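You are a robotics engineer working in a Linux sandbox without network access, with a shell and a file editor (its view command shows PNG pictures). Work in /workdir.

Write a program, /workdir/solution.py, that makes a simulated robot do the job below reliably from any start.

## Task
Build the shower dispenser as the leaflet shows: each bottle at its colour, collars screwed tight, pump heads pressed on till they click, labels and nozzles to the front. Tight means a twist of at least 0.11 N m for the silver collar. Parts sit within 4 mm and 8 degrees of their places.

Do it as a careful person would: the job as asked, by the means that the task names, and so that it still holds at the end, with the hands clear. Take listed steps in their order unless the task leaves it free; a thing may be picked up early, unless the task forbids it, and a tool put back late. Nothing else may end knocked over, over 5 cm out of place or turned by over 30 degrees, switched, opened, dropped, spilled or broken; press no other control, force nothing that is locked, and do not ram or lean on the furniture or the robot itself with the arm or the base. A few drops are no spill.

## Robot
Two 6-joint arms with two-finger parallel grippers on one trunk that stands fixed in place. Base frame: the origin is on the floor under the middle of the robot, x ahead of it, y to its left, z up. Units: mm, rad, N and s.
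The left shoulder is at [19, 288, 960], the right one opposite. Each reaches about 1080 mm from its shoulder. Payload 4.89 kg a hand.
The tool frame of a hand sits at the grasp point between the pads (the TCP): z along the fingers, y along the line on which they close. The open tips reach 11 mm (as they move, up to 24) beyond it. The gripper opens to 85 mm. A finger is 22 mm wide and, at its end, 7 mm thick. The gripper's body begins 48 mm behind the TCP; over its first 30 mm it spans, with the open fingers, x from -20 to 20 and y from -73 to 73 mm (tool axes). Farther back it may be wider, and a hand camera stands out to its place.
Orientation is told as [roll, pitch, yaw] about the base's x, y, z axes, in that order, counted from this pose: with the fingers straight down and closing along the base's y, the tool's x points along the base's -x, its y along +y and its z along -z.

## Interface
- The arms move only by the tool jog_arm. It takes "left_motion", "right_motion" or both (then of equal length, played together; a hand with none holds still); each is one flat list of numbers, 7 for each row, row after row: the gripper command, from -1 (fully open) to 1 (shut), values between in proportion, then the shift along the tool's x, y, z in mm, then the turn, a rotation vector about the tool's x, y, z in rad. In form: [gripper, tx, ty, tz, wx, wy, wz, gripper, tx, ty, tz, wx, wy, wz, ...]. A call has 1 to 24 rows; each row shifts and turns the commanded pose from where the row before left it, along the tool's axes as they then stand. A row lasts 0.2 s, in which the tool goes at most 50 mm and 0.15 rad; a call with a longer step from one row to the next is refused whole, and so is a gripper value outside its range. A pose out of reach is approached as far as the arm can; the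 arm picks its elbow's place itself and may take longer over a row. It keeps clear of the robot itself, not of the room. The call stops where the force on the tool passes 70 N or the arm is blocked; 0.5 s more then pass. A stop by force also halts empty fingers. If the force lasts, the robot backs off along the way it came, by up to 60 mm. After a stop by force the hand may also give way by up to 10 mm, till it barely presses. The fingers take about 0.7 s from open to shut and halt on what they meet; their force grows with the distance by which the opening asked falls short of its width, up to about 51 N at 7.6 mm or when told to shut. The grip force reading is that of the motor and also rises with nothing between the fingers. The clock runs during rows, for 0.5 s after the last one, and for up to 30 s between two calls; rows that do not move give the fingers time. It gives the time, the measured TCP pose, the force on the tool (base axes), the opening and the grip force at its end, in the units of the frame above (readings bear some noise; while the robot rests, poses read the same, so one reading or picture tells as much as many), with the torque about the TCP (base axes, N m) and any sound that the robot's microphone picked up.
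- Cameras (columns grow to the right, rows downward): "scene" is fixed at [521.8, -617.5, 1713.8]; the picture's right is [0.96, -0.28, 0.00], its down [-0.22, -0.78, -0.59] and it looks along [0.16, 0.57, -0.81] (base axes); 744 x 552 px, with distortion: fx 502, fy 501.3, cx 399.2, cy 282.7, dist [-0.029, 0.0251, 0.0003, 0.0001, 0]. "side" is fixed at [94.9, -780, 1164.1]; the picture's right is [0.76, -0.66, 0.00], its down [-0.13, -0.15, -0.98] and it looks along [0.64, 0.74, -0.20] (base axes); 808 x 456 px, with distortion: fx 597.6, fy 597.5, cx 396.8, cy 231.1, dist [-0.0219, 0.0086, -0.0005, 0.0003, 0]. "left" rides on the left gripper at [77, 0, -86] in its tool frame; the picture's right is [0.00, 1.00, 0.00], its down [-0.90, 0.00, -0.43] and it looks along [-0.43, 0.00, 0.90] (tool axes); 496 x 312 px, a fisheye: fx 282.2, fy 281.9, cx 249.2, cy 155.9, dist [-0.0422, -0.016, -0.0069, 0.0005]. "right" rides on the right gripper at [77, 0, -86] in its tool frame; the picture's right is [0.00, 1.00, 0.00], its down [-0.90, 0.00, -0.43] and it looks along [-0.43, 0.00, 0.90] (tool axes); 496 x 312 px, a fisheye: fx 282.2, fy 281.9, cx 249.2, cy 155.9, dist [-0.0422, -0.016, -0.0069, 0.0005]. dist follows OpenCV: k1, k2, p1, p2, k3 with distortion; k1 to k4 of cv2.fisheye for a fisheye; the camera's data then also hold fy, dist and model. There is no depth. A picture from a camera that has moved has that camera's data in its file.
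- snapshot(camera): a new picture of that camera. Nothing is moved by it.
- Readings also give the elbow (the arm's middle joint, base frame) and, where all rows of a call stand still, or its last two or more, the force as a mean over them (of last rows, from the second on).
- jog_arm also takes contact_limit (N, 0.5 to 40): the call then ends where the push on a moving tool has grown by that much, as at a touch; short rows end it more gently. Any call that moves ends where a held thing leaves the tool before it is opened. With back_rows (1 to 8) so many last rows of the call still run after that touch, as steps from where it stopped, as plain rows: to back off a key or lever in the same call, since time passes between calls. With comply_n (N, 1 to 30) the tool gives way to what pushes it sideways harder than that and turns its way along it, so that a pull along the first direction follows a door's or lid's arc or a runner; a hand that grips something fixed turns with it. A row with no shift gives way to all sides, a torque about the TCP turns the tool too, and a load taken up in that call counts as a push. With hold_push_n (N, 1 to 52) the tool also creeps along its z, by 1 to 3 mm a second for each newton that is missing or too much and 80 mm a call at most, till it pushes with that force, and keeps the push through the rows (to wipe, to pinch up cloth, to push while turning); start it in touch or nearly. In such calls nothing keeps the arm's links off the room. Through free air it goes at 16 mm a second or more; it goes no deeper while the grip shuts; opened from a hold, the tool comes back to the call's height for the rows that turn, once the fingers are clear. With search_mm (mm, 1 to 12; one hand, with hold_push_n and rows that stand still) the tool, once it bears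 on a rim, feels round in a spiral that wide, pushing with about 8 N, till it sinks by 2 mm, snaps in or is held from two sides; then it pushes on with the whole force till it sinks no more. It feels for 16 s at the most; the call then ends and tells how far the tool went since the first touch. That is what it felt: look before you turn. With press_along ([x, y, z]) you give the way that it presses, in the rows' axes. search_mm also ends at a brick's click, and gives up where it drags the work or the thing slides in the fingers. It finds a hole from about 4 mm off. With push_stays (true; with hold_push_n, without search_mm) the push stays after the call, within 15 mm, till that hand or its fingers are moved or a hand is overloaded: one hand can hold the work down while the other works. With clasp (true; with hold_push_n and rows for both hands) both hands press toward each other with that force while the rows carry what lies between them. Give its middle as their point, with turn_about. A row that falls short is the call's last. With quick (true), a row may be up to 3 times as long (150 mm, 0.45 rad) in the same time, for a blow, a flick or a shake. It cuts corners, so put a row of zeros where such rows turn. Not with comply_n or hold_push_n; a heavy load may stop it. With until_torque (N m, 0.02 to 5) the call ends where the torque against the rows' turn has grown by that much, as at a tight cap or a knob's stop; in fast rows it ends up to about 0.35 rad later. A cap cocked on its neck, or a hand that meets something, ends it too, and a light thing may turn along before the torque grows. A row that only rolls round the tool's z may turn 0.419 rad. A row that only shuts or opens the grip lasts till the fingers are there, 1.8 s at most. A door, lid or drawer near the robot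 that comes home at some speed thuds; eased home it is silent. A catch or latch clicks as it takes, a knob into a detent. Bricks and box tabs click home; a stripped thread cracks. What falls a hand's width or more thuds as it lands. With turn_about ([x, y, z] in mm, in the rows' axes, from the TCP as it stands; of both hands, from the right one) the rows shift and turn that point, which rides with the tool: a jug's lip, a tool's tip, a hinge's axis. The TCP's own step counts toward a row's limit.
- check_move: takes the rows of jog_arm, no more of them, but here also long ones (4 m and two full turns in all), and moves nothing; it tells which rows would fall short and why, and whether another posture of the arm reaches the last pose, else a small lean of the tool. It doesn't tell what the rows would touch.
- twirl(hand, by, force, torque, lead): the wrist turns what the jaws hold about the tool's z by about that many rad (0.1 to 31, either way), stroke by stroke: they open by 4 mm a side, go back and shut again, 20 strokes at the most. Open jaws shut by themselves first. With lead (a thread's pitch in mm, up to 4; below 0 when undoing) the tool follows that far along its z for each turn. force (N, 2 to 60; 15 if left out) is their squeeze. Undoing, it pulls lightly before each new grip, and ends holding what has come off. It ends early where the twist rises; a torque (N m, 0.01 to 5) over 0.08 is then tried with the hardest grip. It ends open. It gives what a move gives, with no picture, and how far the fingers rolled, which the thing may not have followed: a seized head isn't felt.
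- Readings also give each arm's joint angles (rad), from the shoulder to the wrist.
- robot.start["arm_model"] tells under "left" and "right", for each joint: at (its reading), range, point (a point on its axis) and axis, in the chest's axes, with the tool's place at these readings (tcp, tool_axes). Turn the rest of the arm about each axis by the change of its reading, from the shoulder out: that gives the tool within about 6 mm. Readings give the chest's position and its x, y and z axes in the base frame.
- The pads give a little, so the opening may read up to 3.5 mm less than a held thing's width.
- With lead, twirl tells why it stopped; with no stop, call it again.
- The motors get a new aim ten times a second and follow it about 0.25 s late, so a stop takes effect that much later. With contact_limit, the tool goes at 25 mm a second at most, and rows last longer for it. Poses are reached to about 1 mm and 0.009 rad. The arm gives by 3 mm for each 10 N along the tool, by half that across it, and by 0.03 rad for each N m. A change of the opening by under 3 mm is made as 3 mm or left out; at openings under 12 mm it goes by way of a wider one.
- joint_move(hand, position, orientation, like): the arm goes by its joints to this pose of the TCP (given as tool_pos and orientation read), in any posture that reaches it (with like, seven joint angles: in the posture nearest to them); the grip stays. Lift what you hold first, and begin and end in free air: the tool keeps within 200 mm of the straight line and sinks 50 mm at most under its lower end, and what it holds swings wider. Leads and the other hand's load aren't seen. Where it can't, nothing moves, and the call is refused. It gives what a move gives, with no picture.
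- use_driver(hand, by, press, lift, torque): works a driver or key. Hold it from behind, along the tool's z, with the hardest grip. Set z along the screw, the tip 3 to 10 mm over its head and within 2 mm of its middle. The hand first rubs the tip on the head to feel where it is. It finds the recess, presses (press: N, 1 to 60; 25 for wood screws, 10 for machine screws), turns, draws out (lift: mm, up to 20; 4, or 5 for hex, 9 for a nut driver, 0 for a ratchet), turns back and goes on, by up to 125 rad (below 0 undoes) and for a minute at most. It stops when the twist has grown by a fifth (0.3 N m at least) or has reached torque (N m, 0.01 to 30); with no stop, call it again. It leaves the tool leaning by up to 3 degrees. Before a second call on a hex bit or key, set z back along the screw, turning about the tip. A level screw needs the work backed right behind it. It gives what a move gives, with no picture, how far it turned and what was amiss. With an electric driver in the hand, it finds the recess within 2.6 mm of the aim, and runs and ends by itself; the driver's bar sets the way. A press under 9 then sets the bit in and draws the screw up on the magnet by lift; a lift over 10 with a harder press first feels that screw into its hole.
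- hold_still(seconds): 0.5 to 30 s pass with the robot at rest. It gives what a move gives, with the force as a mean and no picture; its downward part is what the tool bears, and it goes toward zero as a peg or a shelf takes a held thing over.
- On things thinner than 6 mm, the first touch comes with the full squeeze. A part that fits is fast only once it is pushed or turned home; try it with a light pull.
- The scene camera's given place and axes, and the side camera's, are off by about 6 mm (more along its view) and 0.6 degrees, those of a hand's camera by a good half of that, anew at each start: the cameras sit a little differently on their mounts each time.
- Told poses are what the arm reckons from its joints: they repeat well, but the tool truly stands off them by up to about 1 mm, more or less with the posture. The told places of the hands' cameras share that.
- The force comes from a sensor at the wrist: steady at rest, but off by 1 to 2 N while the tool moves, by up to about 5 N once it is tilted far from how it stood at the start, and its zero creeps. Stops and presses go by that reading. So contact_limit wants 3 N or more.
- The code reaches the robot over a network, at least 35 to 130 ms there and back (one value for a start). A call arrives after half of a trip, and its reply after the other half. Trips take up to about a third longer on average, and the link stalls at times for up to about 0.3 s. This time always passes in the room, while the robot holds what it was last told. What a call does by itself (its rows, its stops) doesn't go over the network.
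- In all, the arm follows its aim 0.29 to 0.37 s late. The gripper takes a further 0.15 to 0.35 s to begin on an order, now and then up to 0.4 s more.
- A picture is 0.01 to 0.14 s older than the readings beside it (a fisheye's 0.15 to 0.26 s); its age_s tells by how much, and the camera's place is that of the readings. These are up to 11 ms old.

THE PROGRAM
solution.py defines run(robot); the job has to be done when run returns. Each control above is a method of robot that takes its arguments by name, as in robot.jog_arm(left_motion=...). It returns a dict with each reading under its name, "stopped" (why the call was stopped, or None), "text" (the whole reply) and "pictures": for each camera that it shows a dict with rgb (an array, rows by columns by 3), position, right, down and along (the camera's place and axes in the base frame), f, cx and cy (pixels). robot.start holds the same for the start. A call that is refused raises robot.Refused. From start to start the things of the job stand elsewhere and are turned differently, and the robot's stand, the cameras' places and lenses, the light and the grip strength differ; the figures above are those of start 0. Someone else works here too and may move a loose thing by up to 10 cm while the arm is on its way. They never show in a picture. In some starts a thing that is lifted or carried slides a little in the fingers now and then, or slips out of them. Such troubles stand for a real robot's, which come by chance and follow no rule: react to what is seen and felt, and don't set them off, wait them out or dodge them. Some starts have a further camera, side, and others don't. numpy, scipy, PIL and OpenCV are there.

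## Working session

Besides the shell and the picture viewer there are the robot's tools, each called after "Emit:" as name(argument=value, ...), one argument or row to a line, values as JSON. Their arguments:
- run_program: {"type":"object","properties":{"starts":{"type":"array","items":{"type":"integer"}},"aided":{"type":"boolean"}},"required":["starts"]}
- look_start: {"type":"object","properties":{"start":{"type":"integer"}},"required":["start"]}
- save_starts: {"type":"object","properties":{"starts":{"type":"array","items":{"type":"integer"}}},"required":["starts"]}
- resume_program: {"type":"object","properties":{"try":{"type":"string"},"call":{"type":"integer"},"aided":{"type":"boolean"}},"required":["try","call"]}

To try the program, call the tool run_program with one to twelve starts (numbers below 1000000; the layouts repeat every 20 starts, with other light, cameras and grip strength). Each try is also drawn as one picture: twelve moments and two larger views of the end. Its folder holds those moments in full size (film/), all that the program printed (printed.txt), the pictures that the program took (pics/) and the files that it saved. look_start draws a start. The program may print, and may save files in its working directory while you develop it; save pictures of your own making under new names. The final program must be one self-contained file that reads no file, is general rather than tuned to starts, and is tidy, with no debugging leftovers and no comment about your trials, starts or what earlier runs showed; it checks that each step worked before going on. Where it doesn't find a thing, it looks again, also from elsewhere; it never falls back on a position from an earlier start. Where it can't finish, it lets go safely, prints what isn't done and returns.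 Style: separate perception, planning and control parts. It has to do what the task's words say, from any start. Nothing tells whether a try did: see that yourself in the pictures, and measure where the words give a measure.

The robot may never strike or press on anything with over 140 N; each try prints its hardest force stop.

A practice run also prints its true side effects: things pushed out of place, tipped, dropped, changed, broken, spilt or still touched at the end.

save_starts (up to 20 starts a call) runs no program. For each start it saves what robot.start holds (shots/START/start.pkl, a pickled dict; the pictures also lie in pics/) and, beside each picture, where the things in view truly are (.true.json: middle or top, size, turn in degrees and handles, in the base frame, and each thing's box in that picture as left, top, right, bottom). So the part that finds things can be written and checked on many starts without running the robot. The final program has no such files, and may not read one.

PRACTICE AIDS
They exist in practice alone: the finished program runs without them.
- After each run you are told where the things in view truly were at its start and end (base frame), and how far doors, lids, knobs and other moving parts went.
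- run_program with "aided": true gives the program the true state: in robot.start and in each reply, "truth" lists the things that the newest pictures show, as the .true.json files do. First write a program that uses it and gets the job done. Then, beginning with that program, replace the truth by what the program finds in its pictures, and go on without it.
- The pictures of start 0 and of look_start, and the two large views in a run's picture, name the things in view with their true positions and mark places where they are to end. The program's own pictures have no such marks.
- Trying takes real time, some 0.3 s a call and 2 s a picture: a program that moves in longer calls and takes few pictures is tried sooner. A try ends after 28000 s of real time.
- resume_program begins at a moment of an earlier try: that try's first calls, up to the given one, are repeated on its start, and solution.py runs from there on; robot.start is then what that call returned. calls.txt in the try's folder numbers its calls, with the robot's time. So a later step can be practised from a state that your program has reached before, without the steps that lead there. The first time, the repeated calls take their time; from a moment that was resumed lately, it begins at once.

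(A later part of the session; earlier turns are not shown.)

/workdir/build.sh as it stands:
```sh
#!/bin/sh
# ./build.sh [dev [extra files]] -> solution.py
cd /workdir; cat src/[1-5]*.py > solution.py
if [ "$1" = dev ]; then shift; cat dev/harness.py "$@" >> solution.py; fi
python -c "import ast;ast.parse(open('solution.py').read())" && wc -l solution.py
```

```bash
cd /workdir && for f in dev/harness.py dev/droplab.py dev/off.py dev/plan.py dev/sum.py dev/slides.py dev/fallen.py; do echo "#### $f"; cat $f; done; ls runs | tail -30
```

```text
#### dev/harness.py


# ---------------- dev harness ----------------
import pickle, traceback, time as _time
np.set_printoptions(precision=1, suppress=True, linewidth=200)
_LOG = open('log.txt', 'w'); _S = {'n': 0, 'truth': None, 't': 0}
def _log(*a): print(f"{_S['t']:.0f}s", *a, file=_LOG, flush=True)
_print = print
def print(*a, **k):
    _print(*a, **k)
    if 'file' not in k: _log('PRINT', *a)
def _true(kind, pose):
    key = {'pump': 'white pump', 'pump head': 'head', 'lock plate': 'plate', 'board': 'board'}.get(kind.name, kind.name.split()[0])
    best = None
    for x in _S['truth'] or []:
        if key in x['name'] and 'size' in x and (key == 'board' or 'board' not in x['name']):
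            a = np.radians(x['yaw']); c = np.array(x['centre'])
            if key == 'head': c = c + 11.5 * np.array([-np.sin(a), np.cos(a), 0])
            c[2] = x['foot_top_z'][0]; d = pose[:3, 3] - c
            if tilt(pose) > .5 or x['tilt'] > 30: d = middle(kind, pose) - x['centre']
            per = kind.period or 1e-9
            if best is None or np.linalg.norm(d) < np.linalg.norm(best[:3]): best = np.r_[d, np.degrees((heading(pose) - a + per / 2) % per - per / 2), x['tilt']]
    return '' if best is None else f'err {best}'
def _wrap(cls, name, after):
    f = getattr(cls, name)
    def g(*a, **k):
        try: r = f(*a, **k)
        except Exception as e:
            if name in ('take', 'set_on', 'inspect', 'screw_tight'): _log(name, 'RAISED', repr(e)[:150])
            raise
        try: after(r, *a, **k)
        except Exception: _log('logerr', traceback.format_exc())
        return r
    setattr(cls, name, g)
def _read(r, arm, reply):
    _S['t'] = reply['t']
    if reply.get('heard'): _log('heard', reply['heard'])
    if reply['stopped'] and 'changed by as much' not in str(reply['stopped']): _log('stopped', str(reply['stopped'])[:140])
_wrap(Arm, '_read', _read)
def _look(v, arm):
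    _S['n'] += 1
    tag = '-'.join([f.name for f in traceback.extract_stack() if f.name in ('survey', 'set_out_caddy', 'find', 'find_again', 'find_label', 'take', 'lies_between_fingers', 'aim', 'inspect', 'fit_bottles', 'fit_plate', 'fit_pumps', 'fit_collars', 'fit_heads', 'examine', 'true_up')])
    job = _S['job']
    pickle.dump(dict(rgb=v.raw, tool=v.tool, w=v.opening, side=arm.side, truth=_S['truth'], cam=arm.camera.__dict__.copy(), counter=job.scene.counter, t=_S['t'],
                     held=arm.held and (arm.held.kind.name, arm.held.pose), boards=[b.pose for b in job.scene.boards],
                     parts=[(p.kind.name, p.pose, type(p.carrier).__name__) for p in job.scene.parts]), open(f"{_S['n']:03d}_{tag}.pkl", 'wb'))
_wrap(Arm, 'look', _look)
_wrap(Job, '__init__', lambda r, job, robot: _S.update(job=job))
_wrap(Scene, 'refit', lambda f, job, views, part, marks=None, *a, **k: _log(f"#{_S['n']} refit {part.kind.name}{' top' if marks else ''} sup {f.support:.2f} n{f.edges} d", (f.pose - part.pose)[:3, 3], f'{np.degrees(wrap(heading(f.pose) - heading(part.pose))):.1f}', _true(part.kind, f.pose)))
for _n in ('sight_upright', 'sight_stray'): _wrap(Scene, _n, lambda r, job, views, kind, *a, **k: _log(f"#{_S['n']} sight {kind.name}", [f'{p.pose[:3, 3]} {np.degrees(heading(p.pose)):.0f} t{np.degrees(tilt(p.pose)):.0f} ' + _true(kind, p.pose) for p in r]))
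_wrap(Handling, 'take', lambda r, job, arm, part, *a: _log(f'took {part.kind.name} w {arm.opening} yaw {np.degrees(heading(arm.pose)):.0f} lean {np.degrees(lean(arm.pose)):.0f} cost {a[0].cost:.0f} at', arm.pose[:3, 3]))
_cg = Handling.check_grip
def _check_grip(job, arm, view, doubted):
    before = arm.held.pose; f = _cg(job, arm, view, doubted); R = arm.pose[:3, :3]
    _log(f"#{_S['n']} grip {arm.held.kind.name} w {arm.opening} sup {f.support:.2f} d", (f.pose - before)[:3, 3] @ R, np.degrees(before[:3, :3] @ turn_between(before, f.pose) @ R), 'prior', _true(arm.held.kind, before))
    return f
Handling.check_grip = _check_grip
_wrap(Handling, 'lower_into', lambda r, job, arm, pose, slack: _log('lowered', arm.held.kind.name, r, 'off', (arm.held.pose - pose)[:3, 3], 'F', arm.force))
_wrap(Arm, 'feel_in', lambda r, arm, *a, **k: _log('FEEL', arm.pose[:3, 3], str(arm.stopped)[:200]))
_wrap(Arm, 'roll', lambda r, arm, angle, *a, **k: angle > 0 and _log(f'roll {angle:.2f} -> {arm.reach.roll(arm.pose):.2f} z {arm.pose[2, 3]} F', arm.force, f'M {arm.moment[2]:.3f}', r))
_wrap(Job, 'press_home', lambda r, job, arm: _log('pressed', r, arm.pose[2, 3], arm.force))
_wrap(Job, 'survey', lambda r, job: _log('counter', job.scene.counter, [_true(BOARD, b.pose) for b in job.scene.boards]))
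_wrap(Job, 'face_tags', lambda r, job, v: _log('tags', r, job.scene.caddy.pose[:3, 3], np.degrees(heading(job.scene.caddy.pose)).round()))
_run = run
class _Spy:
    def __init__(s, robot): s._r = robot
    def __getattr__(s, k): return getattr(s._r, k)
    def snapshot(s, **k):
        reply = s._r.snapshot(**k); t = reply.get('truth')
        if t is not None: _S['truth'] = t['things'] if isinstance(t, dict) else t
        return reply
def run(robot):
    t0 = _time.time()
    try: _run(_Spy(robot))
    except Exception: _print(traceback.format_exc()[-900:]); _log(traceback.format_exc())
    _print(f"t {_S['t']:.0f} pics {_S['n']} real {_time.time() - t0:.0f}")
#### dev/droplab.py

def _run(robot):
    job = Job(robot); scene = job.scene; job.survey(); job.set_out_caddy()
    rng = np.random.default_rng(int(abs(robot.start['left_tool_pos'][0]) * 10))
    def drop(arm, board, part):
        try:
            job.take(arm, part, scene.caddy.pose @ job.seat(1, 0))
            B = board.pose[:3, 3]; C = scene.caddy.pose[:3, 3]
            to = B + rng.uniform(0, .7) * (C - B) + (rng.uniform(-90, -10), 0, 0)
            high = at_height(arm.pose, job.carrying_height(arm, tool_pose(to)))
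            arm.move(high)
            big = part.kind in BOTTLES.values()
            goal = tool_pose((to[0], to[1], high[2, 3] + rng.uniform(0, 15)), heading(high) + rng.uniform(-1, 1), rng.choice([0, rng.uniform(-.7, .5)]) if not big else -.6)
            arm.move(goal)
            arm.release(); scene.parts.remove(part)
            views = job.look_round(arm, to)
            _log('DROP', part.kind.name, to, 'h', goal[2, 3], 'views', _S['n'])
        except Trouble as t: _log('TROUBLE', t)
    arm, board = job.bottle_arm, job.bottle_board
    views = job.look_round(arm, board.pose[:3, 3])
    for kind in [PLATE, *BOTTLES.values()]: job.recognise(views, kind, board.pose[:3, 3], 1)
    for kind in [PLATE, *list(BOTTLES.values())[int(rng.integers(2)):][:2]]:
        for part in scene.loose(kind): drop(arm, board, part)
    job.park(arm)
    arm, board = job.pump_arm, job.pump_board
    views = job.look_round(arm, board.pose[:3, 3])
    for kind in (COLLAR, HEAD): job.recognise(views, kind, board.pose[:3, 3], 3)
    for kind in (HEAD, COLLAR, PUMP, HEAD, COLLAR, PUMP, HEAD, COLLAR):
        if scene.loose(kind): drop(arm, board, scene.loose(kind)[0])
    job.park(arm)
#### dev/off.py
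"""offline helpers"""
import pickle,glob,sys,time,os
exec(''.join(open(f).read() for f in sorted(glob.glob('/workdir/src/[123]*.py'))))
np.set_printoptions(precision=2,suppress=True,linewidth=200)
KINDS={k.name:k for k in [CADDY,PLATE,PUMP,COLLAR,HEAD,*BOTTLES.values()]}
class Run:
    def __init__(s,run):
        s.P={}; s.name=run; cams={}
        fs=sorted(glob.glob(f'/workdir/runs/{run}/[0-9]*.pkl'))
        for f in fs:
            p=pickle.load(open(f,'rb')); p['tag']=os.path.basename(f)[4:-4]; p['n']=int(os.path.basename(f)[:3]); p['tcp']=p['tool'][:3,3]; s.P[p['n']]=p; cams[p['side']]=p['cam']; p['run']=run
        for p in s.P.values():
            c=Camera.__new__(Camera); c.__dict__.update(cams[p['side']])
            p['v']=View(c,p['rgb'],p['tool'],p['w'],p['held'] and (KINDS[p['held'][0]].solids,p['held'][1]))
    def __getitem__(s,n): return s.P[n]
    def get(s,*tags,side=None): return [p for p in s.P.values() if p['tag'] in tags and side in(None,p['side'])]
def runs(*prefixes): return [Run(os.path.basename(d)) for pre in prefixes for d in sorted(glob.glob(f'/workdir/runs/{pre}_start*'))]
def believed(p,name): return [T for n,T,c in p['parts'] if n==name]
def blockers_of(p,pose): return [(KINDS[n].solids,T) for n,T,c in p['parts'] if c!='Arm' and 3<np.linalg.norm((T-pose)[:3,3]) and apart(T,pose)<130]
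def true_pose(x):
    a=np.radians(x['yaw']); c=np.array(x['centre'])
    if 'head' in x['name']: c=c+11.5*np.array([-np.sin(a),np.cos(a),0])
    return upright(c[0],c[1],x['foot_top_z'][0],a)
def trues(p,name): return [true_pose(x) for x in p['truth'] or [] if name in x['name'] and 'size' in x and ('board' in name or 'board' not in x['name'])]
def nearest(p,name,q=None):
    t=trues(p,name); q=p['tcp'] if q is None else q
    return min(t,key=lambda T:np.linalg.norm(T[:2,3]-q[:2])) if t else None
def err(T,U,sym=2*np.pi): return np.r_[(T-U)[:3,3],np.degrees((heading(T)-heading(U)+sym/2)%sym-sym/2)]
def draw(v,items,sc=2,crop=None):
    a=cv2.resize(v.raw[...,::-1],None,fx=sc,fy=sc,interpolation=cv2.INTER_CUBIC); al=[]
    for sh,T in [(e,T) for k,T in items for e,_ in (k.marks if hasattr(k,'marks') else k)]:
        P,n=visible_edges(v,sh,T); uv=v.project(place(T,P)) if len(P) else np.zeros((0,2)); al.append(uv)
        for u in (uv+.5)*sc-.5: cv2.circle(a,(int(round(u[0])),int(round(u[1]))),1 if sc>3 else 0,(0,0,255),-1)
    if crop:
        al=np.vstack(al); c=((al.min(0)+al.max(0))/2*sc).astype(int) if len(al) else np.array(a.shape[1::-1])//2; h=crop*sc
        a=np.pad(a,((h,h),(h,h),(0,0)))[c[1]:c[1]+2*h,c[0]:c[0]+2*h]
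    return np.ascontiguousarray(a)
def sheet(ims,cols,out='/workdir/v/m.png'):
    h=max(a.shape[0] for a in ims); w=max(a.shape[1] for a in ims)
    ims=[np.pad(a,((0,h-a.shape[0]),(0,w-a.shape[1]),(0,0))) for a in ims]
    while len(ims)%cols: ims.append(ims[0]*0)
    cv2.imwrite(out,np.vstack([np.hstack(ims[i:i+cols]) for i in range(0,len(ims),cols)]))
#### dev/plan.py
exec(open('/workdir/dev/off.py').read())
start=pickle.load(open('/workdir/shots/7/start.pkl','rb'))
def scene_of(p):
    sc=Scene(); sc.counter=p['counter']; sc.boards=[Part(BOTTLE_BOARD,p['boards'][0]),Part(PUMP_BOARD,p['boards'][1])]
    sc.parts=[Part(KINDS[n],T) for n,T,c in p['parts'] if c!='Arm']; sc.caddy=[q for q in sc.parts if q.kind is CADDY][0]; return sc
if __name__=='__main__':
  for r in runs('010'):
    D=[(l.split('DROP ')[1].split(' [')[0],np.array(l.split('[')[1].split(']')[0].split(),float),int(l.split()[-1])) for l in open(f'/workdir/runs/{r.name}/log.txt') if 'DROP' in l]
    for name,to,n in D:
        if not any(name.endswith(w) for w in sys.argv[1:]): continue
        kind=KINDS[name]; sc=scene_of(r[n]); reach=Reach(start,r[n]['side']); t0=time.time()
        for part in sc.sight_stray([r[n-k]['v'] for k in (0,1,2)],kind,to,(130,170),1):
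            sc.parts.append(part); t1=time.time()
            seat=sc.caddy.pose@upright(0,0,10+{'pump':15.5,'collar':101,'pump head':128,'lock plate':85}.get(name,0))
            g=GraspPlanner(sc,reach,part,seat).plan(); s='NONE'
            if g:
                a=g.pose@g.grip; b=(seat if g.stopover is None else g.stopover)@g.grip
                s=f"c{g.cost:.0f} pick {np.degrees(heading(a)):.0f}/{np.degrees(lean(a)):.0f} place {np.degrees(heading(b)):.0f}/{np.degrees(lean(b)):.0f} "+('direct' if g.stopover is None else f'stop t{np.degrees(tilt(g.stopover)):.0f} {g.stopover[:2,3].round()}')
            print(r.name[-2:],n,name[-6:],part.middle.round(),f't{np.degrees(tilt(part.pose)):.0f} ax{np.degrees(np.arctan2(part.pose[1,2],part.pose[0,2])):.0f}',s,f'{t1-t0:.0f}+{time.time()-t1:.0f}s',flush=True)
#### dev/sum.py
#!/usr/bin/env python
# dev/sum.py RUNPREFIX : short digest of logs
import sys,glob,re
import numpy as np
for d in sorted(glob.glob(f'/workdir/runs/{sys.argv[1]}_start*'),key=lambda d:int(d.split('start')[-1])):
    print('==',d.split('/')[-1])
    try: L=open(d+'/log.txt').read().splitlines()
    except Exception: print('no log'); continue
    for l in L:
        show=any(k in l for k in ('PRINT','RAISED','FEEL','logerr','Error','False off','pressed False','thud','crack'))
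        if ' stopped ' in l and 'torque grew' not in l: show=True
        m=re.search(r'err \[([^\]]*)\]',l)
        if m and (' refit ' in l or ' grip ' in l) and 'board' not in l:
            e=np.array(m.group(1).split(),float); sup=float(re.search(r'sup (\S+)',l).group(1))
            if np.hypot(*e[:2])>2.6 or abs(e[2])>3.5 or abs(e[3])>4 or e[4]>4 or (sup<.55 and ' refit ' in l and ' n0 ' not in l): show=True
        if show: print(re.sub(r'\s+',' ',l).replace('[ ','[').replace(' ]',']')[:170])
#### dev/slides.py
exec(open('/workdir/dev/off.py').read())
def raw(p,key,q):
    c=[x for x in p['truth'] or [] if key in x['name'] and 'size' in x and 'board' not in x['name']]
    return min(c,key=lambda x:np.linalg.norm(np.array(x['centre'])-q)) if c else None
for r in runs(*sys.argv[1:]):
    out=[]
    for n,p in r.P.items():
        if p['tag'].endswith('lies_between_fingers') and n+1 in r.P and r[n+1]['held']:
            q=r[n+1]; name=q['held'][0]; key={'pump':'white pump','pump head':'head','lock plate':'plate'}.get(name,name.split()[0])
            a,b=raw(p,key,p['tcp']-(0,0,30)),raw(q,key,q['tcp']-(0,0,30))
            if a is None or b is None: continue
            A=place(inverse(p['tool']),a['centre']); B=place(inverse(q['tool']),b['centre'])
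            tw=np.degrees(wrap(np.radians(b['yaw']-a['yaw'])-heading(q['tool'])+heading(p['tool'])))
            d=B-A
            if abs(d[0])>1.8 or abs(d[2])>1.8 or abs(tw)>2.5 or b['tilt']>2: out.append(f"#{n+1} {key} d{d.round(1)} tw{tw:.0f} tilt{b['tilt']:.0f} w{q['w']}")
    print(r.name,' | '.join(out))
#### dev/fallen.py
exec(open('/workdir/dev/off.py').read())
KEY={'pump':'white pump','pump head':'head','lock plate':'plate'}
def cands(views,scene,kind,centre,half=(130,170),count=3):
    out=[]
    looks=([Look(0*EX,kind.period,kind.marks)] if kind.marks else [])+list(kind.strays)
    for li,look in enumerate(looks):
        rest=frame(turn=look.turn); rest=shifted(rest,-middle(kind,rest)*(1,1,0)); poses=[]
        for level in (scene.counter,scene.counter+BOARD_HEIGHT):
            for pose in rough_places(views,look.marks,resting(kind,rest,level),look.period,centre,half,count+1,scene.counter if kind is COLLAR else None):
                pose=resting(kind,pose,scene.surface(middle(kind,pose)))
                if all(np.linalg.norm((pose-q)[:3,3])>6 for q in poses): poses.append(pose)
        for pose in poses:
            pivot=place(inverse(pose),middle(kind,pose))
            free=freedoms([10*EX,10*EY,3*EZ],[.3*EZ,.06*EX,.06*EY],pivot)
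            f=fit_marks(views,look.marks,pose,free,8.0,scene.blockers(pose)); f=fit_marks(views,look.marks,f.pose,free,3.0,scene.blockers(pose))
            bare=bare_stone(views,level_grid(middle(kind,f.pose),(24,24),1.,scene.counter))[18:31,18:31].mean()
            out.append((f,li,bare))
    return sorted(out,key=lambda o:-o[0].support)
if __name__=='__main__':
  want=sys.argv[2:]
  for r in runs(sys.argv[1]):
    D=[(l.split('DROP ')[1].split(' [')[0],np.array(l.split('[')[1].split(']')[0].split(),float),int(l.split()[-1])) for l in open(f'/workdir/runs/{r.name}/log.txt') if 'DROP' in l]
    for name,to,n in D:
        if not any(name.endswith(w) for w in want): continue
        kind=KINDS[name]; p=r[n]; sc=Scene(); sc.counter=p['counter']; sc.boards=[Part(BOARD,p['boards'][0]),Part(PUMP_BOARD,p['boards'][1])]
        sc.parts=[Part(CADDY,believed(p,'caddy')[0])]
        T={}
        for k in (0,1,2):
            for x in r[n-k]['truth']:
                if KEY.get(name,name.split()[0]) in x['name'] and 'size' in x and 'board' not in x['name'] and 830<x['centre'][2]<(900 if name=='pump' else 999): T[tuple(x['centre'])]=x
        t0=time.time(); C=cands([r[n-k]['v'] for k in (0,1,2)],sc,kind,to); s=''
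        for c,x in T.items():
            near=[o for o in C if np.linalg.norm(middle(kind,o[0].pose)[:2]-c[:2])<16]
            s+=f" | t{x['tilt']}{'' if np.all(np.abs(np.array(c[:2])-to[:2])<(140,180)) else 'far'}: "+' '.join(f"L{li} {f.support:.2f} t{np.degrees(tilt(f.pose)):.0f} e{np.linalg.norm(middle(kind,f.pose)-c):.0f}"+(f" b{b:.1f}" if kind is COLLAR else '') for f,li,b in near[:2])
        false=[o for o in C if all(np.linalg.norm(middle(kind,o[0].pose)[:2]-c[:2])>=16 for c in T)]
        print(r.name[-2:],n,name.split()[-1],s,'| F',' '.join(f"L{li} {f.support:.2f} n{f.edges}"+(f" b{b:.1f}" if kind is COLLAR else '') for f,li,b in false[:2]),f'{time.time()-t0:.0f}s',flush=True)
002_start18
003_start3
004_start0
005_start0
006_start22
006_start29
006_start34
006_start38
007_start0
008_start0
009_start41
009_start42
009_start43
009_start44
009_start45
009_start46
009_start47
009_start48
009_start49
009_start50
010_start46
010_start47
010_start51
010_start52
```

```bash
cd /workdir && ./build.sh dev
```

```text
1875 solution.py
```

Emit:
run_program(
  starts=[34,44,46,47,50,51],
  aided=true,
)

```text
start 34: the program ran to its end; ended at 448 s after 206 calls; force stops 0; side effects: none; picture: runs/011_start34/film.png
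truly, at the start (base frame, mm): dispenser caddy middle [684.0, -26.0, 857.0], turned 47.0 degrees; green shampoo bottle middle [724.0, 190.0, 899.0], turned -94.0 degrees; white pump middle [754.0, -227.0, 906.0], turned -93.0 degrees; purple conditioner bottle middle [718.0, 364.0, 899.0], turned 59.0 degrees; white pump middle [749.0, -307.0, 906.0], turned -93.0 degrees; orange body wash bottle middle [729.0, 270.0, 899.0], turned -94.0 degrees; white pump middle [744.0, -387.0, 906.0], turned -93.0 degrees; black lock plate middle [639.0, 276.0, 857.0], turned -94.0 degrees; silver collar middle [697.0, -223.0, 855.0], turned -93.0 degrees; black pump head middle [634.0, -219.0, 856.0], turned -165.0 degrees; silver collar middle [692.0, -303.0, 855.0], turned -93.0 degrees; black pump head middle [618.0, -287.0, 856.0], turned 176.0 degrees; silver collar middle [688.0, -383.0, 855.0], turned -93.0 degrees; black pump head middle [622.0, -377.0, 856.0], turned -141.0 degrees; bottle board middle [689.0, 273.0, 846.0], turned -94.0 degrees; pump board middle [687.0, -303.0, 878.0], turned -93.0 degrees
truly, at the end (base frame, mm): dispenser caddy middle [668.0, -15.0, 857.0], turned -90.0 degrees; green shampoo bottle middle [668.0, 45.0, 901.0], turned -87.0 degrees; white pump middle [754.0, -227.0, 906.0], turned -93.0 degrees; purple conditioner bottle middle [668.0, -15.0, 901.0], turned -90.0 degrees; white pump middle [749.0, -307.0, 906.0], turned -93.0 degrees; orange body wash bottle middle [669.0, -74.0, 901.0], turned -88.0 degrees; white pump middle [744.0, -387.0, 906.0], turned -93.0 degrees; black lock plate middle [668.0, -15.0, 935.0], turned -89.0 degrees; silver collar middle [697.0, -223.0, 855.0], turned -93.0 degrees; black pump head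 middle [634.0, -219.0, 856.0], turned -165.0 degrees; silver collar middle [692.0, -303.0, 855.0], turned -93.0 degrees; black pump head middle [618.0, -287.0, 856.0], turned 176.0 degrees; silver collar middle [688.0, -383.0, 855.0], turned -93.0 degrees; black pump head middle [622.0, -377.0, 856.0], turned -141.0 degrees; pump board middle [687.0, -303.0, 878.0], turned -93.0 degrees; bottle board middle [689.0, 273.0, 846.0], turned -94.0 degrees
truly, parts that move: UV steriliser start button slides from 0 (shut) to 2 (open) mm: -0 at the start, -0 to -0 on the way, -0 at the end; make-up drawer slides from 0 (shut) to 360 (open) mm: 0 at the start, 0 to 0 on the way, 0 at the end; UV steriliser lid turns from 0 (shut) to 105 (open) degrees: -0 at the start, -0 to -0 on the way, -0 at the end
Starting anew: the lock plate slipped out of the fingers.
Stopped: no lock plate was found. Not done: the lock plate, the pumps, the collars, the pump heads.
t 448 pics 82 real 473

start 44: the program ran to its end; ended at 1017 s after 478 calls; force stops 0; side effects: none; picture: runs/011_start44/film.png
truly, at the start (base frame, mm): dispenser caddy middle [669.0, -34.0, 857.0], turned -60.0 degrees; green shampoo bottle middle [728.0, 189.0, 899.0], turned -82.0 degrees; white pump middle [761.0, -226.0, 906.0], turned -91.0 degrees; purple conditioner bottle middle [705.0, 348.0, 899.0], turned -82.0 degrees; white pump middle [759.0, -306.0, 906.0], turned -91.0 degrees; orange body wash bottle middle [731.0, 274.0, 899.0], turned 175.0 degrees; white pump middle [758.0, -386.0, 906.0], turned -91.0 degrees; black lock plate middle [627.0, 256.0, 857.0], turned -82.0 degrees; silver collar middle [704.0, -225.0, 855.0], turned -91.0 degrees; black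 pump head middle [644.0, -225.0, 856.0], turned -1.0 degrees; silver collar middle [703.0, -305.0, 855.0], turned -91.0 degrees; black pump head middle [642.0, -305.0, 856.0], turned -1.0 degrees; silver collar middle [701.0, -385.0, 855.0], turned -91.0 degrees; black pump head middle [641.0, -385.0, 856.0], turned -1.0 degrees; pump board middle [698.0, -305.0, 878.0], turned -91.0 degrees; bottle board middle [677.0, 263.0, 846.0], turned -82.0 degrees
truly, at the end (base frame, mm): dispenser caddy middle [668.0, -12.0, 857.0], turned -91.0 degrees; green shampoo bottle middle [639.0, 61.0, 929.0], turned -92.0 degrees; white pump middle [639.0, 62.0, 949.0], turned -173.0 degrees; purple conditioner bottle middle [660.0, 2.0, 929.0], turned -82.0 degrees; white pump middle [661.0, 2.0, 949.0], turned -77.0 degrees; orange body wash bottle middle [676.0, -53.0, 929.0], turned -86.0 degrees; white pump middle [676.0, -54.0, 949.0], turned -106.0 degrees; black lock plate middle [658.0, 3.0, 963.0], turned -72.0 degrees; silver collar middle [639.0, 61.0, 978.0], turned -90.0 degrees; black pump head middle [643.0, 72.0, 1007.0], turned 162.0 degrees; silver collar middle [660.0, 2.0, 978.0], turned -77.0 degrees; black pump head middle [722.0, -55.0, 847.0], turned -83.0 degrees; silver collar middle [676.0, -53.0, 978.0], turned -83.0 degrees; black pump head middle [641.0, -385.0, 856.0], turned -1.0 degrees; pump board middle [697.0, -305.0, 878.0], turned -91.0 degrees; bottle board middle [677.0, 263.0, 846.0], turned -82.0 degrees
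truly, parts that move: make-up drawer slides from 0 (shut) to 360 (open) mm: 0 at the start, 0 to 0 on the way, 0 at the end; UV steriliser start button slides from 0 (shut) to 2 (open) mm: -0 at the start, -0 to -0 on the way, -0 at the end; wax pot's bail turns from 0 (shut) to 180 (open) degrees: -0 at the start, -0 to -0 on the way, -0 at the end; steamer nozzle turns from 0 (shut) to 30 (open) degrees: -0 at the start, -0 to -0 on the way, -0 at the end; nail drawer slides from 0 (shut) to 360 (open) mm: 0 at the start, 0 to 0 on the way, 0 at the end
The collar did not go home; aiming again.
Starting anew: the pump head is not at its seat.
The pump head did not go home; aiming again.
The pump head did not go home; aiming again.
Stopped: a pump head did not click home. Not done: the pump heads.
t 1016 pics 112 real 1772

start 46: the program ran to its end; ended at 718 s after 353 calls; force stops 0; side effects: none; picture: runs/011_start46/film.png
truly, at the start (base frame, mm): dispenser caddy middle [634.0, 29.0, 857.0], turned 35.0 degrees; green shampoo bottle middle [689.0, 219.0, 899.0], turned -91.0 degrees; white pump middle [695.0, -164.0, 906.0], turned -94.0 degrees; purple conditioner bottle middle [691.0, 379.0, 899.0], turned -91.0 degrees; white pump middle [689.0, -244.0, 906.0], turned -94.0 degrees; orange body wash bottle middle [690.0, 299.0, 899.0], turned -91.0 degrees; white pump middle [683.0, -324.0, 906.0], turned -94.0 degrees; black lock plate middle [600.0, 300.0, 857.0], turned -91.0 degrees; silver collar middle [638.0, -160.0, 855.0], turned -94.0 degrees; black pump head middle [578.0, -157.0, 856.0], turned -4.0 degrees; silver collar middle [632.0, -240.0, 855.0], turned -94.0 degrees; black pump head middle [572.0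, -236.0, 856.0], turned -4.0 degrees; silver collar middle [626.0, -319.0, 855.0], turned -94.0 degrees; black pump head middle [566.0, -316.0, 856.0], turned -4.0 degrees; pump board middle [627.0, -239.0, 878.0], turned -94.0 degrees; bottle board middle [650.0, 299.0, 846.0], turned -91.0 degrees
truly, at the end (base frame, mm): dispenser caddy middle [619.0, 28.0, 857.0], turned -90.0 degrees; green shampoo bottle middle [620.0, 89.0, 901.0], turned -92.0 degrees; white pump middle [620.0, 89.0, 921.0], turned -97.0 degrees; purple conditioner bottle middle [619.0, 28.0, 901.0], turned -93.0 degrees; white pump middle [619.0, 29.0, 921.0], turned -99.0 degrees; orange body wash bottle middle [619.0, -31.0, 901.0], turned -90.0 degrees; white pump middle [619.0, -30.0, 921.0], turned -97.0 degrees; black lock plate middle [619.0, 29.0, 935.0], turned -90.0 degrees; silver collar middle [620.0, 89.0, 950.0], turned -90.0 degrees; black pump head middle [608.0, 89.0, 978.0], turned -89.0 degrees; silver collar middle [619.0, 28.0, 950.0], turned -92.0 degrees; black pump head middle [608.0, 28.0, 978.0], turned -89.0 degrees; silver collar middle [619.0, -31.0, 950.0], turned -91.0 degrees; black pump head middle [608.0, -30.0, 979.0], turned -89.0 degrees; bottle board middle [650.0, 299.0, 846.0], turned -91.0 degrees; pump board middle [627.0, -239.0, 878.0], turned -94.0 degrees
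truly, parts that move: wax pot's bail turns from 0 (shut) to 180 (open) degrees: -0 at the start, -0 to -0 on the way, -0 at the end; make-up drawer slides from 0 (shut) to 360 (open) mm: 0 at the start, 0 to 0 on the way, 0 at the end; UV steriliser start button slides from 0 (shut) to 2 (open) mm: -0 at the start, -0 to -0 on the way, -0 at the end; UV steriliser lid turns from 0 (shut) to 105 (open) degrees: -0 at the start, -0 to -0 on the way, -0 at the end; nail drawer slides from 0 (shut) to 360 (open) mm: 0 at the start, 0 to 0 on the way, 0 at the end
The dispenser is built.
t 718 pics 70 real 1105

start 47: the program ran to its end; ended at 709 s after 357 calls; force stops 0; side effects: none; picture: runs/011_start47/film.png
truly, at the start (base frame, mm): dispenser caddy middle [580.0, 24.0, 857.0], turned 26.0 degrees; green shampoo bottle middle [639.0, 226.0, 899.0], turned -93.0 degrees; white pump middle [647.0, -177.0, 906.0], turned -89.0 degrees; purple conditioner bottle middle [648.0, 386.0, 899.0], turned -93.0 degrees; white pump middle [648.0, -257.0, 906.0], turned -89.0 degrees; orange body wash bottle middle [644.0, 306.0, 899.0], turned -93.0 degrees; white pump middle [650.0, -336.0, 906.0], turned -89.0 degrees; black lock plate middle [554.0, 311.0, 857.0], turned -93.0 degrees; silver collar middle [590.0, -178.0, 855.0], turned -89.0 degrees; black pump head middle [530.0, -181.0, 856.0], turned 1.0 degrees; silver collar middle [591.0, -258.0, 855.0], turned -89.0 degrees; black pump head middle [532.0, -261.0, 856.0], turned 1.0 degrees; silver collar middle [593.0, -338.0, 855.0], turned -89.0 degrees; black pump head middle [533.0, -341.0, 856.0], turned 1.0 degrees; bottle board middle [604.0, 308.0, 846.0], turned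 -93.0 degrees; pump board middle [586.0, -258.0, 878.0], turned -89.0 degrees
truly, at the end (base frame, mm): dispenser caddy middle [574.0, 25.0, 857.0], turned -90.0 degrees; green shampoo bottle middle [574.0, 86.0, 901.0], turned -91.0 degrees; white pump middle [574.0, 87.0, 921.0], turned -91.0 degrees; purple conditioner bottle middle [574.0, 26.0, 901.0], turned -92.0 degrees; white pump middle [573.0, 26.0, 921.0], turned -91.0 degrees; orange body wash bottle middle [574.0, -35.0, 901.0], turned -93.0 degrees; white pump middle [573.0, -34.0, 921.0], turned -92.0 degrees; black lock plate middle [574.0, 27.0, 935.0], turned -90.0 degrees; silver collar middle [574.0, 86.0, 950.0], turned -85.0 degrees; black pump head middle [563.0, 86.0, 978.0], turned -89.0 degrees; silver collar middle [574.0, 26.0, 950.0], turned -86.0 degrees; black pump head middle [562.0, 25.0, 978.0], turned -89.0 degrees; silver collar middle [574.0, -35.0, 950.0], turned -87.0 degrees; black pump head middle [562.0, -34.0, 980.0], turned -90.0 degrees; bottle board middle [604.0, 308.0, 846.0], turned -93.0 degrees; pump board middle [586.0, -258.0, 878.0], turned -89.0 degrees
truly, parts that move: UV steriliser start button slides from 0 (shut) to 2 (open) mm: -0 at the start, -0 to -0 on the way, -0 at the end; wax pot's bail turns from 0 (shut) to 180 (open) degrees: -0 at the start, -0 to -0 on the way, -0 at the end; make-up drawer slides from 0 (shut) to 360 (open) mm: 0 at the start, 0 to 0 on the way, 0 at the end; UV steriliser lid turns from 0 (shut) to 105 (open) degrees: -0 at the start, -0 to -0 on the way, -0 at the end; nail drawer slides from 0 (shut) to 360 (open) mm: 0 at the start, 0 to 0 on the way, 0 at the end
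The dispenser is built.
t 709 pics 70 real 1121

start 50: the program ran to its end; ended at 740 s after 364 calls; force stops 0; side effects: none; picture: runs/011_start50/film.png
truly, at the start (base frame, mm): dispenser caddy middle [595.0, 100.0, 857.0], turned 120.0 degrees; green shampoo bottle middle [636.0, 332.0, 899.0], turned -86.0 degrees; white pump middle [643.0, -81.0, 906.0], turned -88.0 degrees; purple conditioner bottle middle [625.0, 492.0, 899.0], turned -86.0 degrees; white pump middle [647.0, -161.0, 906.0], turned -88.0 degrees; orange body wash bottle middle [630.0, 412.0, 899.0], turned -86.0 degrees; white pump middle [650.0, -241.0, 906.0], turned -88.0 degrees; black lock plate middle [541.0, 406.0, 857.0], turned -86.0 degrees; silver collar middle [586.0, -83.0, 855.0], turned -88.0 degrees; black pump head middle [526.0, -87.0, 856.0], turned 2.0 degrees; silver collar middle [590.0, -163.0, 855.0], turned -88.0 degrees; black pump head middle [530.0, -167.0, 856.0], turned 2.0 degrees; silver collar middle [593.0, -243.0, 855.0], turned -88.0 degrees; black pump head middle [533.0, -247.0, 856.0], turned 2.0 degrees; UV steriliser start button middle [744.0, 400.0, 868.0], slid to -0.0 (shut 0.0, open 2.0); bottle board middle [590.0, 409.0, 846.0], turned -86.0 degrees
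truly, at the end (base frame, mm): dispenser caddy middle [563.0, 129.0, 857.0], turned -92.0 degrees; green shampoo bottle middle [565.0, 189.0, 901.0], turned -94.0 degrees; white pump middle [565.0, 190.0, 921.0], turned -111.0 degrees; purple conditioner bottle middle [563.0, 129.0, 901.0], turned -95.0 degrees; white pump middle [563.0, 129.0, 921.0], turned -104.0 degrees; orange body wash bottle middle [560.0, 69.0, 901.0], turned -94.0 degrees; white pump middle [560.0, 69.0, 921.0], turned -98.0 degrees; black lock plate middle [562.0, 129.0, 935.0], turned -93.0 degrees; silver collar middle [565.0, 189.0, 950.0], turned -93.0 degrees; black pump head middle [554.0, 190.0, 978.0], turned -91.0 degrees; silver collar middle [563.0, 129.0, 950.0], turned -93.0 degrees; black pump head middle [551.0, 130.0, 978.0], turned -92.0 degrees; silver collar middle [560.0, 69.0, 950.0], turned -88.0 degrees; black pump head middle [548.0, 69.0, 979.0], turned -91.0 degrees; bottle board middle [590.0, 409.0, 846.0], turned -86.0 degrees; UV steriliser start button middle [744.0, 400.0, 868.0], slid to -0.0 (shut 0.0, open 2.0)
truly, parts that move: UV steriliser start button slides from 0 (shut) to 2 (open) mm: -0 at the start, -0 to -0 on the way, -0 at the end; wax pot's bail turns from 0 (shut) to 180 (open) degrees: -0 at the start, -0 to -0 on the way, -0 at the end; make-up drawer slides from 0 (shut) to 360 (open) mm: 0 at the start, 0 to 0 on the way, 0 at the end; UV steriliser lid turns from 0 (shut) to 105 (open) degrees: -0 at the start, -0 to -0 on the way, -0 at the end; nail drawer slides from 0 (shut) to 360 (open) mm: 0 at the start, 0 to 0 on the way, 0 at the end
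The dispenser is built.
t 740 pics 70 real 1152

start 51: the program ran to its end; ended at 685 s after 329 calls; force stops 0; side effects: sd top is still touched; picture: runs/011_start51/film.png
truly, at the start (base frame, mm): dispenser caddy middle [641.0, 120.0, 857.0], turned 141.0 degrees; green shampoo bottle middle [674.0, 316.0, 899.0], turned -91.0 degrees; white pump middle [699.0, -52.0, 906.0], turned -88.0 degrees; purple conditioner bottle middle [675.0, 476.0, 899.0], turned -91.0 degrees; white pump middle [703.0, -132.0, 906.0], turned -88.0 degrees; orange body wash bottle middle [675.0, 396.0, 899.0], turned -91.0 degrees; white pump middle [706.0, -212.0, 906.0], turned -88.0 degrees; black lock plate middle [585.0, 396.0, 857.0], turned -91.0 degrees; silver collar middle [642.0, -55.0, 855.0], turned -88.0 degrees; black pump head middle [583.0, -58.0, 856.0], turned 2.0 degrees; silver collar middle [646.0, -135.0, 855.0], turned -88.0 degrees; black pump head middle [584.0, -120.0, 856.0], turned 14.0 degrees; silver collar middle [649.0, -214.0, 855.0], turned -88.0 degrees; black pump head middle [576.0, -215.0, 856.0], turned 167.0 degrees; pump board middle [641.0, -135.0, 878.0], turned -88.0 degrees; bottle board middle [635.0, 396.0, 846.0], turned -91.0 degrees
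truly, at the end (base frame, mm): dispenser caddy middle [608.0, 119.0, 857.0], turned -90.0 degrees; green shampoo bottle middle [484.0, -406.0, 1060.0], turned -91.0 degrees; white pump middle [483.0, -411.0, 1080.0], turned -87.0 degrees; purple conditioner bottle middle [484.0, -461.0, 1040.0], turned -91.0 degrees; white pump middle [483.0, -468.0, 1059.0], turned -104.0 degrees; orange body wash bottle middle [483.0, -518.0, 1021.0], turned -93.0 degrees; white pump middle [484.0, -525.0, 1040.0], turned -92.0 degrees; black lock plate middle [482.0, -472.0, 1076.0], turned -90.0 degrees; silver collar middle [483.0, -417.0, 1108.0], turned -82.0 degrees; black pump head middle [472.0, -422.0, 1140.0], turned -86.0 degrees; silver collar middle [483.0, -477.0, 1087.0], turned -83.0 degrees; black pump head middle [584.0, -120.0, 856.0], turned 14.0 degrees; silver collar middle [483.0, -534.0, 1067.0], turned -89.0 degrees; black pump head middle [576.0, -215.0, 856.0], turned 167.0 degrees; bottle board middle [635.0, 396.0, 846.0], turned -91.0 degrees; UV steriliser start button middle [794.0, 400.0, 868.0], slid to -0.0 (shut 0.0, open 2.0)
truly, parts that move: wax pot's bail turns from 0 (shut) to 180 (open) degrees: -0 at the start, -0 to -0 on the way, -0 at the end; UV steriliser start button slides from 0 (shut) to 2 (open) mm: -0 at the start, -0 to -0 on the way, -0 at the end; steamer nozzle turns from 0 (shut) to 30 (open) degrees: -0 at the start, -0 to -0 on the way, -0 at the end; nail drawer slides from 0 (shut) to 360 (open) mm: 0 at the start, 0 to 0 on the way, 0 at the end
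Stopped: a pump head did not click home. Not done: the pump heads.
t 685 pics 61 real 1131
```

```bash
cd /workdir && python dev/sum.py 011; echo; tail -32 runs/011_start51/log.txt | cut -c1-220
```

```text
== 011_start34
125s #20 refit green bottle sup 0.94 n202 d [-1.2 1.4 0.] 2.3 err [-0.8 2.7 -0.3 1.2 0.]
131s #21 refit green bottle sup 0.82 n214 d [-0.3 0.1 0.] -0.0 err [-1.1 2.8 -0.3 1.2 0.]
190s #29 refit purple bottle sup 0.79 n213 d [-0.1 0.6 0.] 0.4 err [-0.4 2.7 -0.3 1.1 0.]
229s #34 refit purple bottle top sup 0.97 n33 d [0.1 1.4 0.] 0.0 err [0.8 2.5 -0.3 0.9 0.]
231s stopped stopped in row 5 (left hand): the held thing left the tool; the commanded pose is now the measured one
231s PRINT Starting anew: the lock plate slipped out of the fingers.
440s PRINT Stopped: no lock plate was found. Not done: the lock plate, the pumps, the collars, the pump heads.
== 011_start44
345s #51 refit collar sup 0.77 n90 d [-0.4 -0.1 0.] -0.1 err [-2.3 1.5 -0.4 -0. 0.]
374s FEEL [668.9 44.9 973.5] None
447s #53 refit collar sup 0.73 n90 d [-0.9 0.3 0.] -1.0 err [-2.7 1.4 -0.4 0. 0.]
452s #54 refit collar sup 0.70 n90 d [-0.4 0.1 0.] 0.0 err [-3.1 1.5 -0.4 -0. 0.]
458s #55 refit caddy sup 0.71 n102 d [-0.2 -0.7 0.] -1.2 err [-1.6 -9.9 -0.4 0.3 0.]
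458s #55 grip collar w 32.0 sup 0.61 d [1.2 -0. -1.4] [0. 3.1 0.] prior err [-2.9 0.2 -0.1 0. 0.]
458s #55 refit pump top sup 0.14 n72 d [-0.3 0. 0.] 0.0 err [-1.8 -8. -0.9 0. 0.]
479s FEEL [665.4 -24.9 989.9] None
479s lowered collar False off [-2.2 -3.6 15.6] F [1.8 1.6 8.]
479s PRINT The collar did not go home; aiming again.
490s #58 refit caddy sup 0.39 n303 d [0.7 0.2 0.] -0.3 err [-61. 0.2 -0.4 0.3 0.]
490s #58 refit caddy sup 0.33 n214 d [-1.4 0.4 0.] -0.4 err [-3.5 -61.8 -0.4 89.7 0.]
576s #60 refit collar sup 0.74 n90 d [-0.6 0. 0.] 1.1 err [-2.3 1.4 -0.4 -0. 0.]
580s #61 refit collar sup 0.71 n90 d [-0.5 0.2 0.] 0.4 err [-2.8 1.6 -0.4 0. 0.]
688s pressed False 982.3 [0.4 0.1 5.9]
706s #66 refit caddy sup 0.59 n68 d [-1.8 -0.3 0.] -1.7 err [-3.2 -0.2 -0.4 -1.7 0.]
706s #66 refit pump head sup 0.37 n94 d [4.1 -0.9 0.] -2.9 err [4. -0.8 -33.4 81.5 6.]
708s #67 refit pump head sup 0.30 n196 d [3.1 -0.6 0.] -0.1 err [2.4 3. -33.4 40.4 6.]
712s #68 refit pump head sup 0.27 n279 d [0.7 -0.4 0.] -3.8 err [3.7 1.4 -33.4 126.2 5.]
712s PRINT Starting anew: the pump head is not at its seat.
869s #95 grip pump head w 22.3 sup 0.37 d [-1.3 0. 0.] [-0. -4.8 -2.8] prior err [-1.9 -0.2 -1. -8.8 2.]
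869s #95 refit collar top sup 0.37 n69 d [-0.3 1.5 0.] 0.0 err [5. -5.1 -28.4 0. 3.]
883s stopped stopped in row 3 (right hand): it sank and bears again, or is held from two sides; the commanded pose is now the measured one
883s FEEL [665.7 54. 1011.3] stopped in row 3 (right hand): it sank and bears again, or is held from two sides; the commanded pose is now the measured one
883s lowered pump head False off [-1.6 4.7 8.6] F [0.7 -0.7 0.1]
883s PRINT The pump head did not go home; aiming again.
893s #98 refit caddy sup 0.30 n238 d [-1. -0. 0.] -2.2 err [-2.6 -59.6 -0.4 87.9 0.]
893s #98 refit caddy sup 0.56 n198 d [1.5 2.1 0.] 4.3 err [59.5 -60.1 -0.4 -89.2 0.]
897s #99 grip pump head w 22.3 sup 0.75 d [0.5 -0. -0.8] [-0. 3.4 -5.7] prior err [-1.5 -0.2 -1.5 -8.7 1.]
897s #99 refit collar top sup 0.36 n67 d [-1.7 0.4 0.] 0.0 err [21.4 -11.6 -28.4 0. 0.]
918s FEEL [668.3 55.6 1010.8] None
918s lowered pump head False off [1.4 4.7 8.1] F [0.1 -1.3 8.2]
918s PRINT The pump head did not go home; aiming again.
929s #102 refit caddy sup 0.51 n348 d [-0.3 2.7 0.] -0.1 err [-2.1 -60.5 -0.4 0.5 0.]
929s #102 refit caddy sup 0.52 n238 d [-1.6 3.3 0.] 4.4 err [58.8 -59.9 -0.4 -89.1 0.]
929s #102 refit caddy sup 0.32 n244 d [-5.8 0.2 0.] -0.2 err [-69.7 -60.4 -0.4 -89.2 0.]
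940s #105 refit caddy sup 0.44 n241 d [0.1 0.1 0.] 1.3 err [-3.9 -26.8 -0.4 1.9 0.]
940s #105 refit caddy sup 0.36 n271 d [-1.2 2.7 0.] 1.1 err [-2.7 -83.8 -0.4 1.6 0.]
940s #105 refit caddy sup 0.34 n262 d [-1. 3.2 0.] 1.3 err [0.1 33.3 -0.4 -1.8 0.]
951s #108 refit caddy sup 0.56 n305 d [-0.4 -1.3 0.] 0.6 err [-2.2 2.2 -0.4 1.1 0.]
951s #108 refit caddy sup 0.30 n267 d [-3.2 1.6 0.] 2.0 err [59.8 -75.2 -0.4 -79.9 0.]
951s #108 refit caddy sup 0.33 n303 d [-0.1 1.6 0.] -2.5 err [-61.5 -25.9 -0.4 1.6 0.]
962s #111 refit caddy sup 0.57 n348 d [-0.6 0.8 0.] 0.1 err [-2.3 -59.1 -0.4 0.6 0.]
962s #111 refit caddy sup 0.31 n171 d [-1.1 -0.7 0.] -0.9 err [196.6 -174.6 -0.4 -0.4 0.]
966s #112 refit caddy sup 0.55 n106 d [-0.6 1.8 0.] 1.5 err [-2.7 2.5 -0.4 2.2 0.]
966s #112 grip pump head w 22.3 sup 0.74 d [0.9 -0. -2.] [-0. 8.3 -0.4] prior err [-1.3 -0.1 -2.2 -3.4 5.]
966s #112 refit collar top sup 0.42 n62 d [0.5 1.2 0.] 0.0 err [23.4 -7.4 -28.4 -0. 0.]
973s stopped stopped in row 3 (right hand): it sank and bears again, or is held from two sides; the commanded pose is now the measured one
973s FEEL [664.5 50.5 1008.6] stopped in row 3 (right hand): it sank and bears again, or is held from two sides; the commanded pose is now the measured one
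989s pressed False 990.5 [4.4 2.1 14.5]
1009s pressed False 988.8 [2.2 0.9 13.]
1010s PRINT Stopped: a pump head did not click home. Not done: the pump heads.
== 011_start46
78s #14 refit caddy sup 0.44 n179 d [0.1 -0.8 0.] 0.2 err [-1.2 -1.7 -0.7 0.2 0.]
179s #26 refit orange bottle sup 0.50 n155 d [-1. -0.6 0.] 1.6 err [-2.1 -1.2 -0.7 1.3 0.]
712s PRINT The dispenser is built.
== 011_start47
277s #41 refit pump top sup 0.52 n72 d [0.3 -0.1 0.] 0.0 err [-0.4 0.4 -1.5 -0. 0.]
703s PRINT The dispenser is built.
== 011_start50
152s FEEL [565.9 189.4 932.7] None
734s PRINT The dispenser is built.
== 011_start51
655s pressed False 984.9 [0.8 -0.5 15.1]
676s pressed False 990.9 [1. 0.2 14.5]
678s PRINT Stopped: a pump head did not click home. Not done: the pump heads.

540s #57 refit collar sup 0.77 n90 d [-0.4  0.4  0. ] -2.0 err [-1.7  1.2 -0.1  0.   0. ]
542s took collar w 32.0 yaw 1 lean 0 cost 0 at [ 647.6 -214.1  872.1]
546s #58 refit caddy sup 0.96 n115 d [ 0.1 -0.2  0. ] -0.0 err [-0.4 -0.3 -0.1 -0.   0. ]
546s #58 grip collar w 32.0 sup 0.79 d [0.1 0.  0.1] [ 0.   2.8 -0. ] prior err [-0.4 -0.1  0.6  0.   1. ]
546s #58 refit pump top sup 0.82 n73 d [-1.5  0.2  0. ] 0.0 err [-0.7  0.8 -0.6 -0.   0. ]
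552s lowered collar True off [0.1 0.1 0.5] F [ 0.5 -0.3  1.6]
554s roll 2.27 -> -2.80 z 974.4 F [ 1.  -0.8  0.2] M 0.040 False
567s roll 5.60 -> -2.80 z 972.1 F [-0.9 -1.4  0. ] M 0.030 False
580s roll 5.60 -> -2.80 z 970.0 F [ 0.5 -0.4  0. ] M 0.010 False
592s roll 4.53 -> -1.73 z 968.4 F [-0.7 -1.4  0.1] M 0.030 False
602s stopped stopped in row 12 (right hand): the torque grew by the amount asked; the commanded pose is now the measured one
602s roll 1.20 -> 2.18 z 968.4 F [ 0.6 -0.1  0.2] M 0.010 True
603s roll 0.03 -> 2.15 z 968.4 F [-0.3 -0.4  0.3] M 0.050 False
605s roll 0.03 -> 2.13 z 968.4 F [ 0.  -0.3  0.1] M 0.130 False
606s roll 0.03 -> 2.11 z 968.4 F [ 0.3 -0.4 -0.2] M 0.160 False
607s roll 0.03 -> 2.08 z 968.4 F [ 0.4 -0.4 -0.2] M 0.170 False
609s roll 0.03 -> 2.06 z 968.5 F [ 0.4 -0.3  0. ] M 0.180 False
610s roll 0.03 -> 2.03 z 968.5 F [ 0.3 -0.3 -0.1] M 0.180 False
612s roll 0.03 -> 2.00 z 968.5 F [ 0.5 -0.5 -0.1] M 0.190 False
613s roll 0.03 -> 1.98 z 968.5 F [-0.2 -0.6  0. ] M 0.140 False
614s roll 0.03 -> 1.96 z 968.5 F [ 0.4 -0.5 -0.1] M 0.220 False
616s roll 0.03 -> 1.93 z 968.5 F [-0.1 -0.8 -0.2] M 0.220 False
625s #59 refit pump head sup 0.92 n124 d [-0.5 -0.2  0. ] -0.2 err [-1.  -0.3 -0.1  0.2  0. ]
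629s #60 refit pump head sup 0.86 n121 d [-0.2  0.   0. ] -0.0 err [-1.2 -0.3 -0.1  0.2  0. ]
631s took pump head w 22.7 yaw 92 lean 0 cost 1 at [581.7 -46.7 873.1]
636s #61 refit caddy sup 0.97 n113 d [-0.3  0.1  0. ] 0.1 err [-0.7 -0.2 -0.1  0.1  0. ]
636s #61 grip pump head w 22.7 sup 0.60 d [0.1 0.  0.7] [0.  3.4 1.1] prior err [-0.7  0.1 -0.  -0.8  1. ]
636s #61 refit collar top sup 0.82 n67 d [-1.8  0.5  0. ] 0.0 err [-1.   1.3 -0.1  0.   0. ]
640s lowered pump head True off [0.1 0.1 0.1] F [ 0.4 -0.2  0.5]
655s pressed False 984.9 [ 0.8 -0.5 15.1]
676s pressed False 990.9 [ 1.   0.2 14.5]
678s PRINT Stopped: a pump head did not click home. Not done: the pump heads.
```

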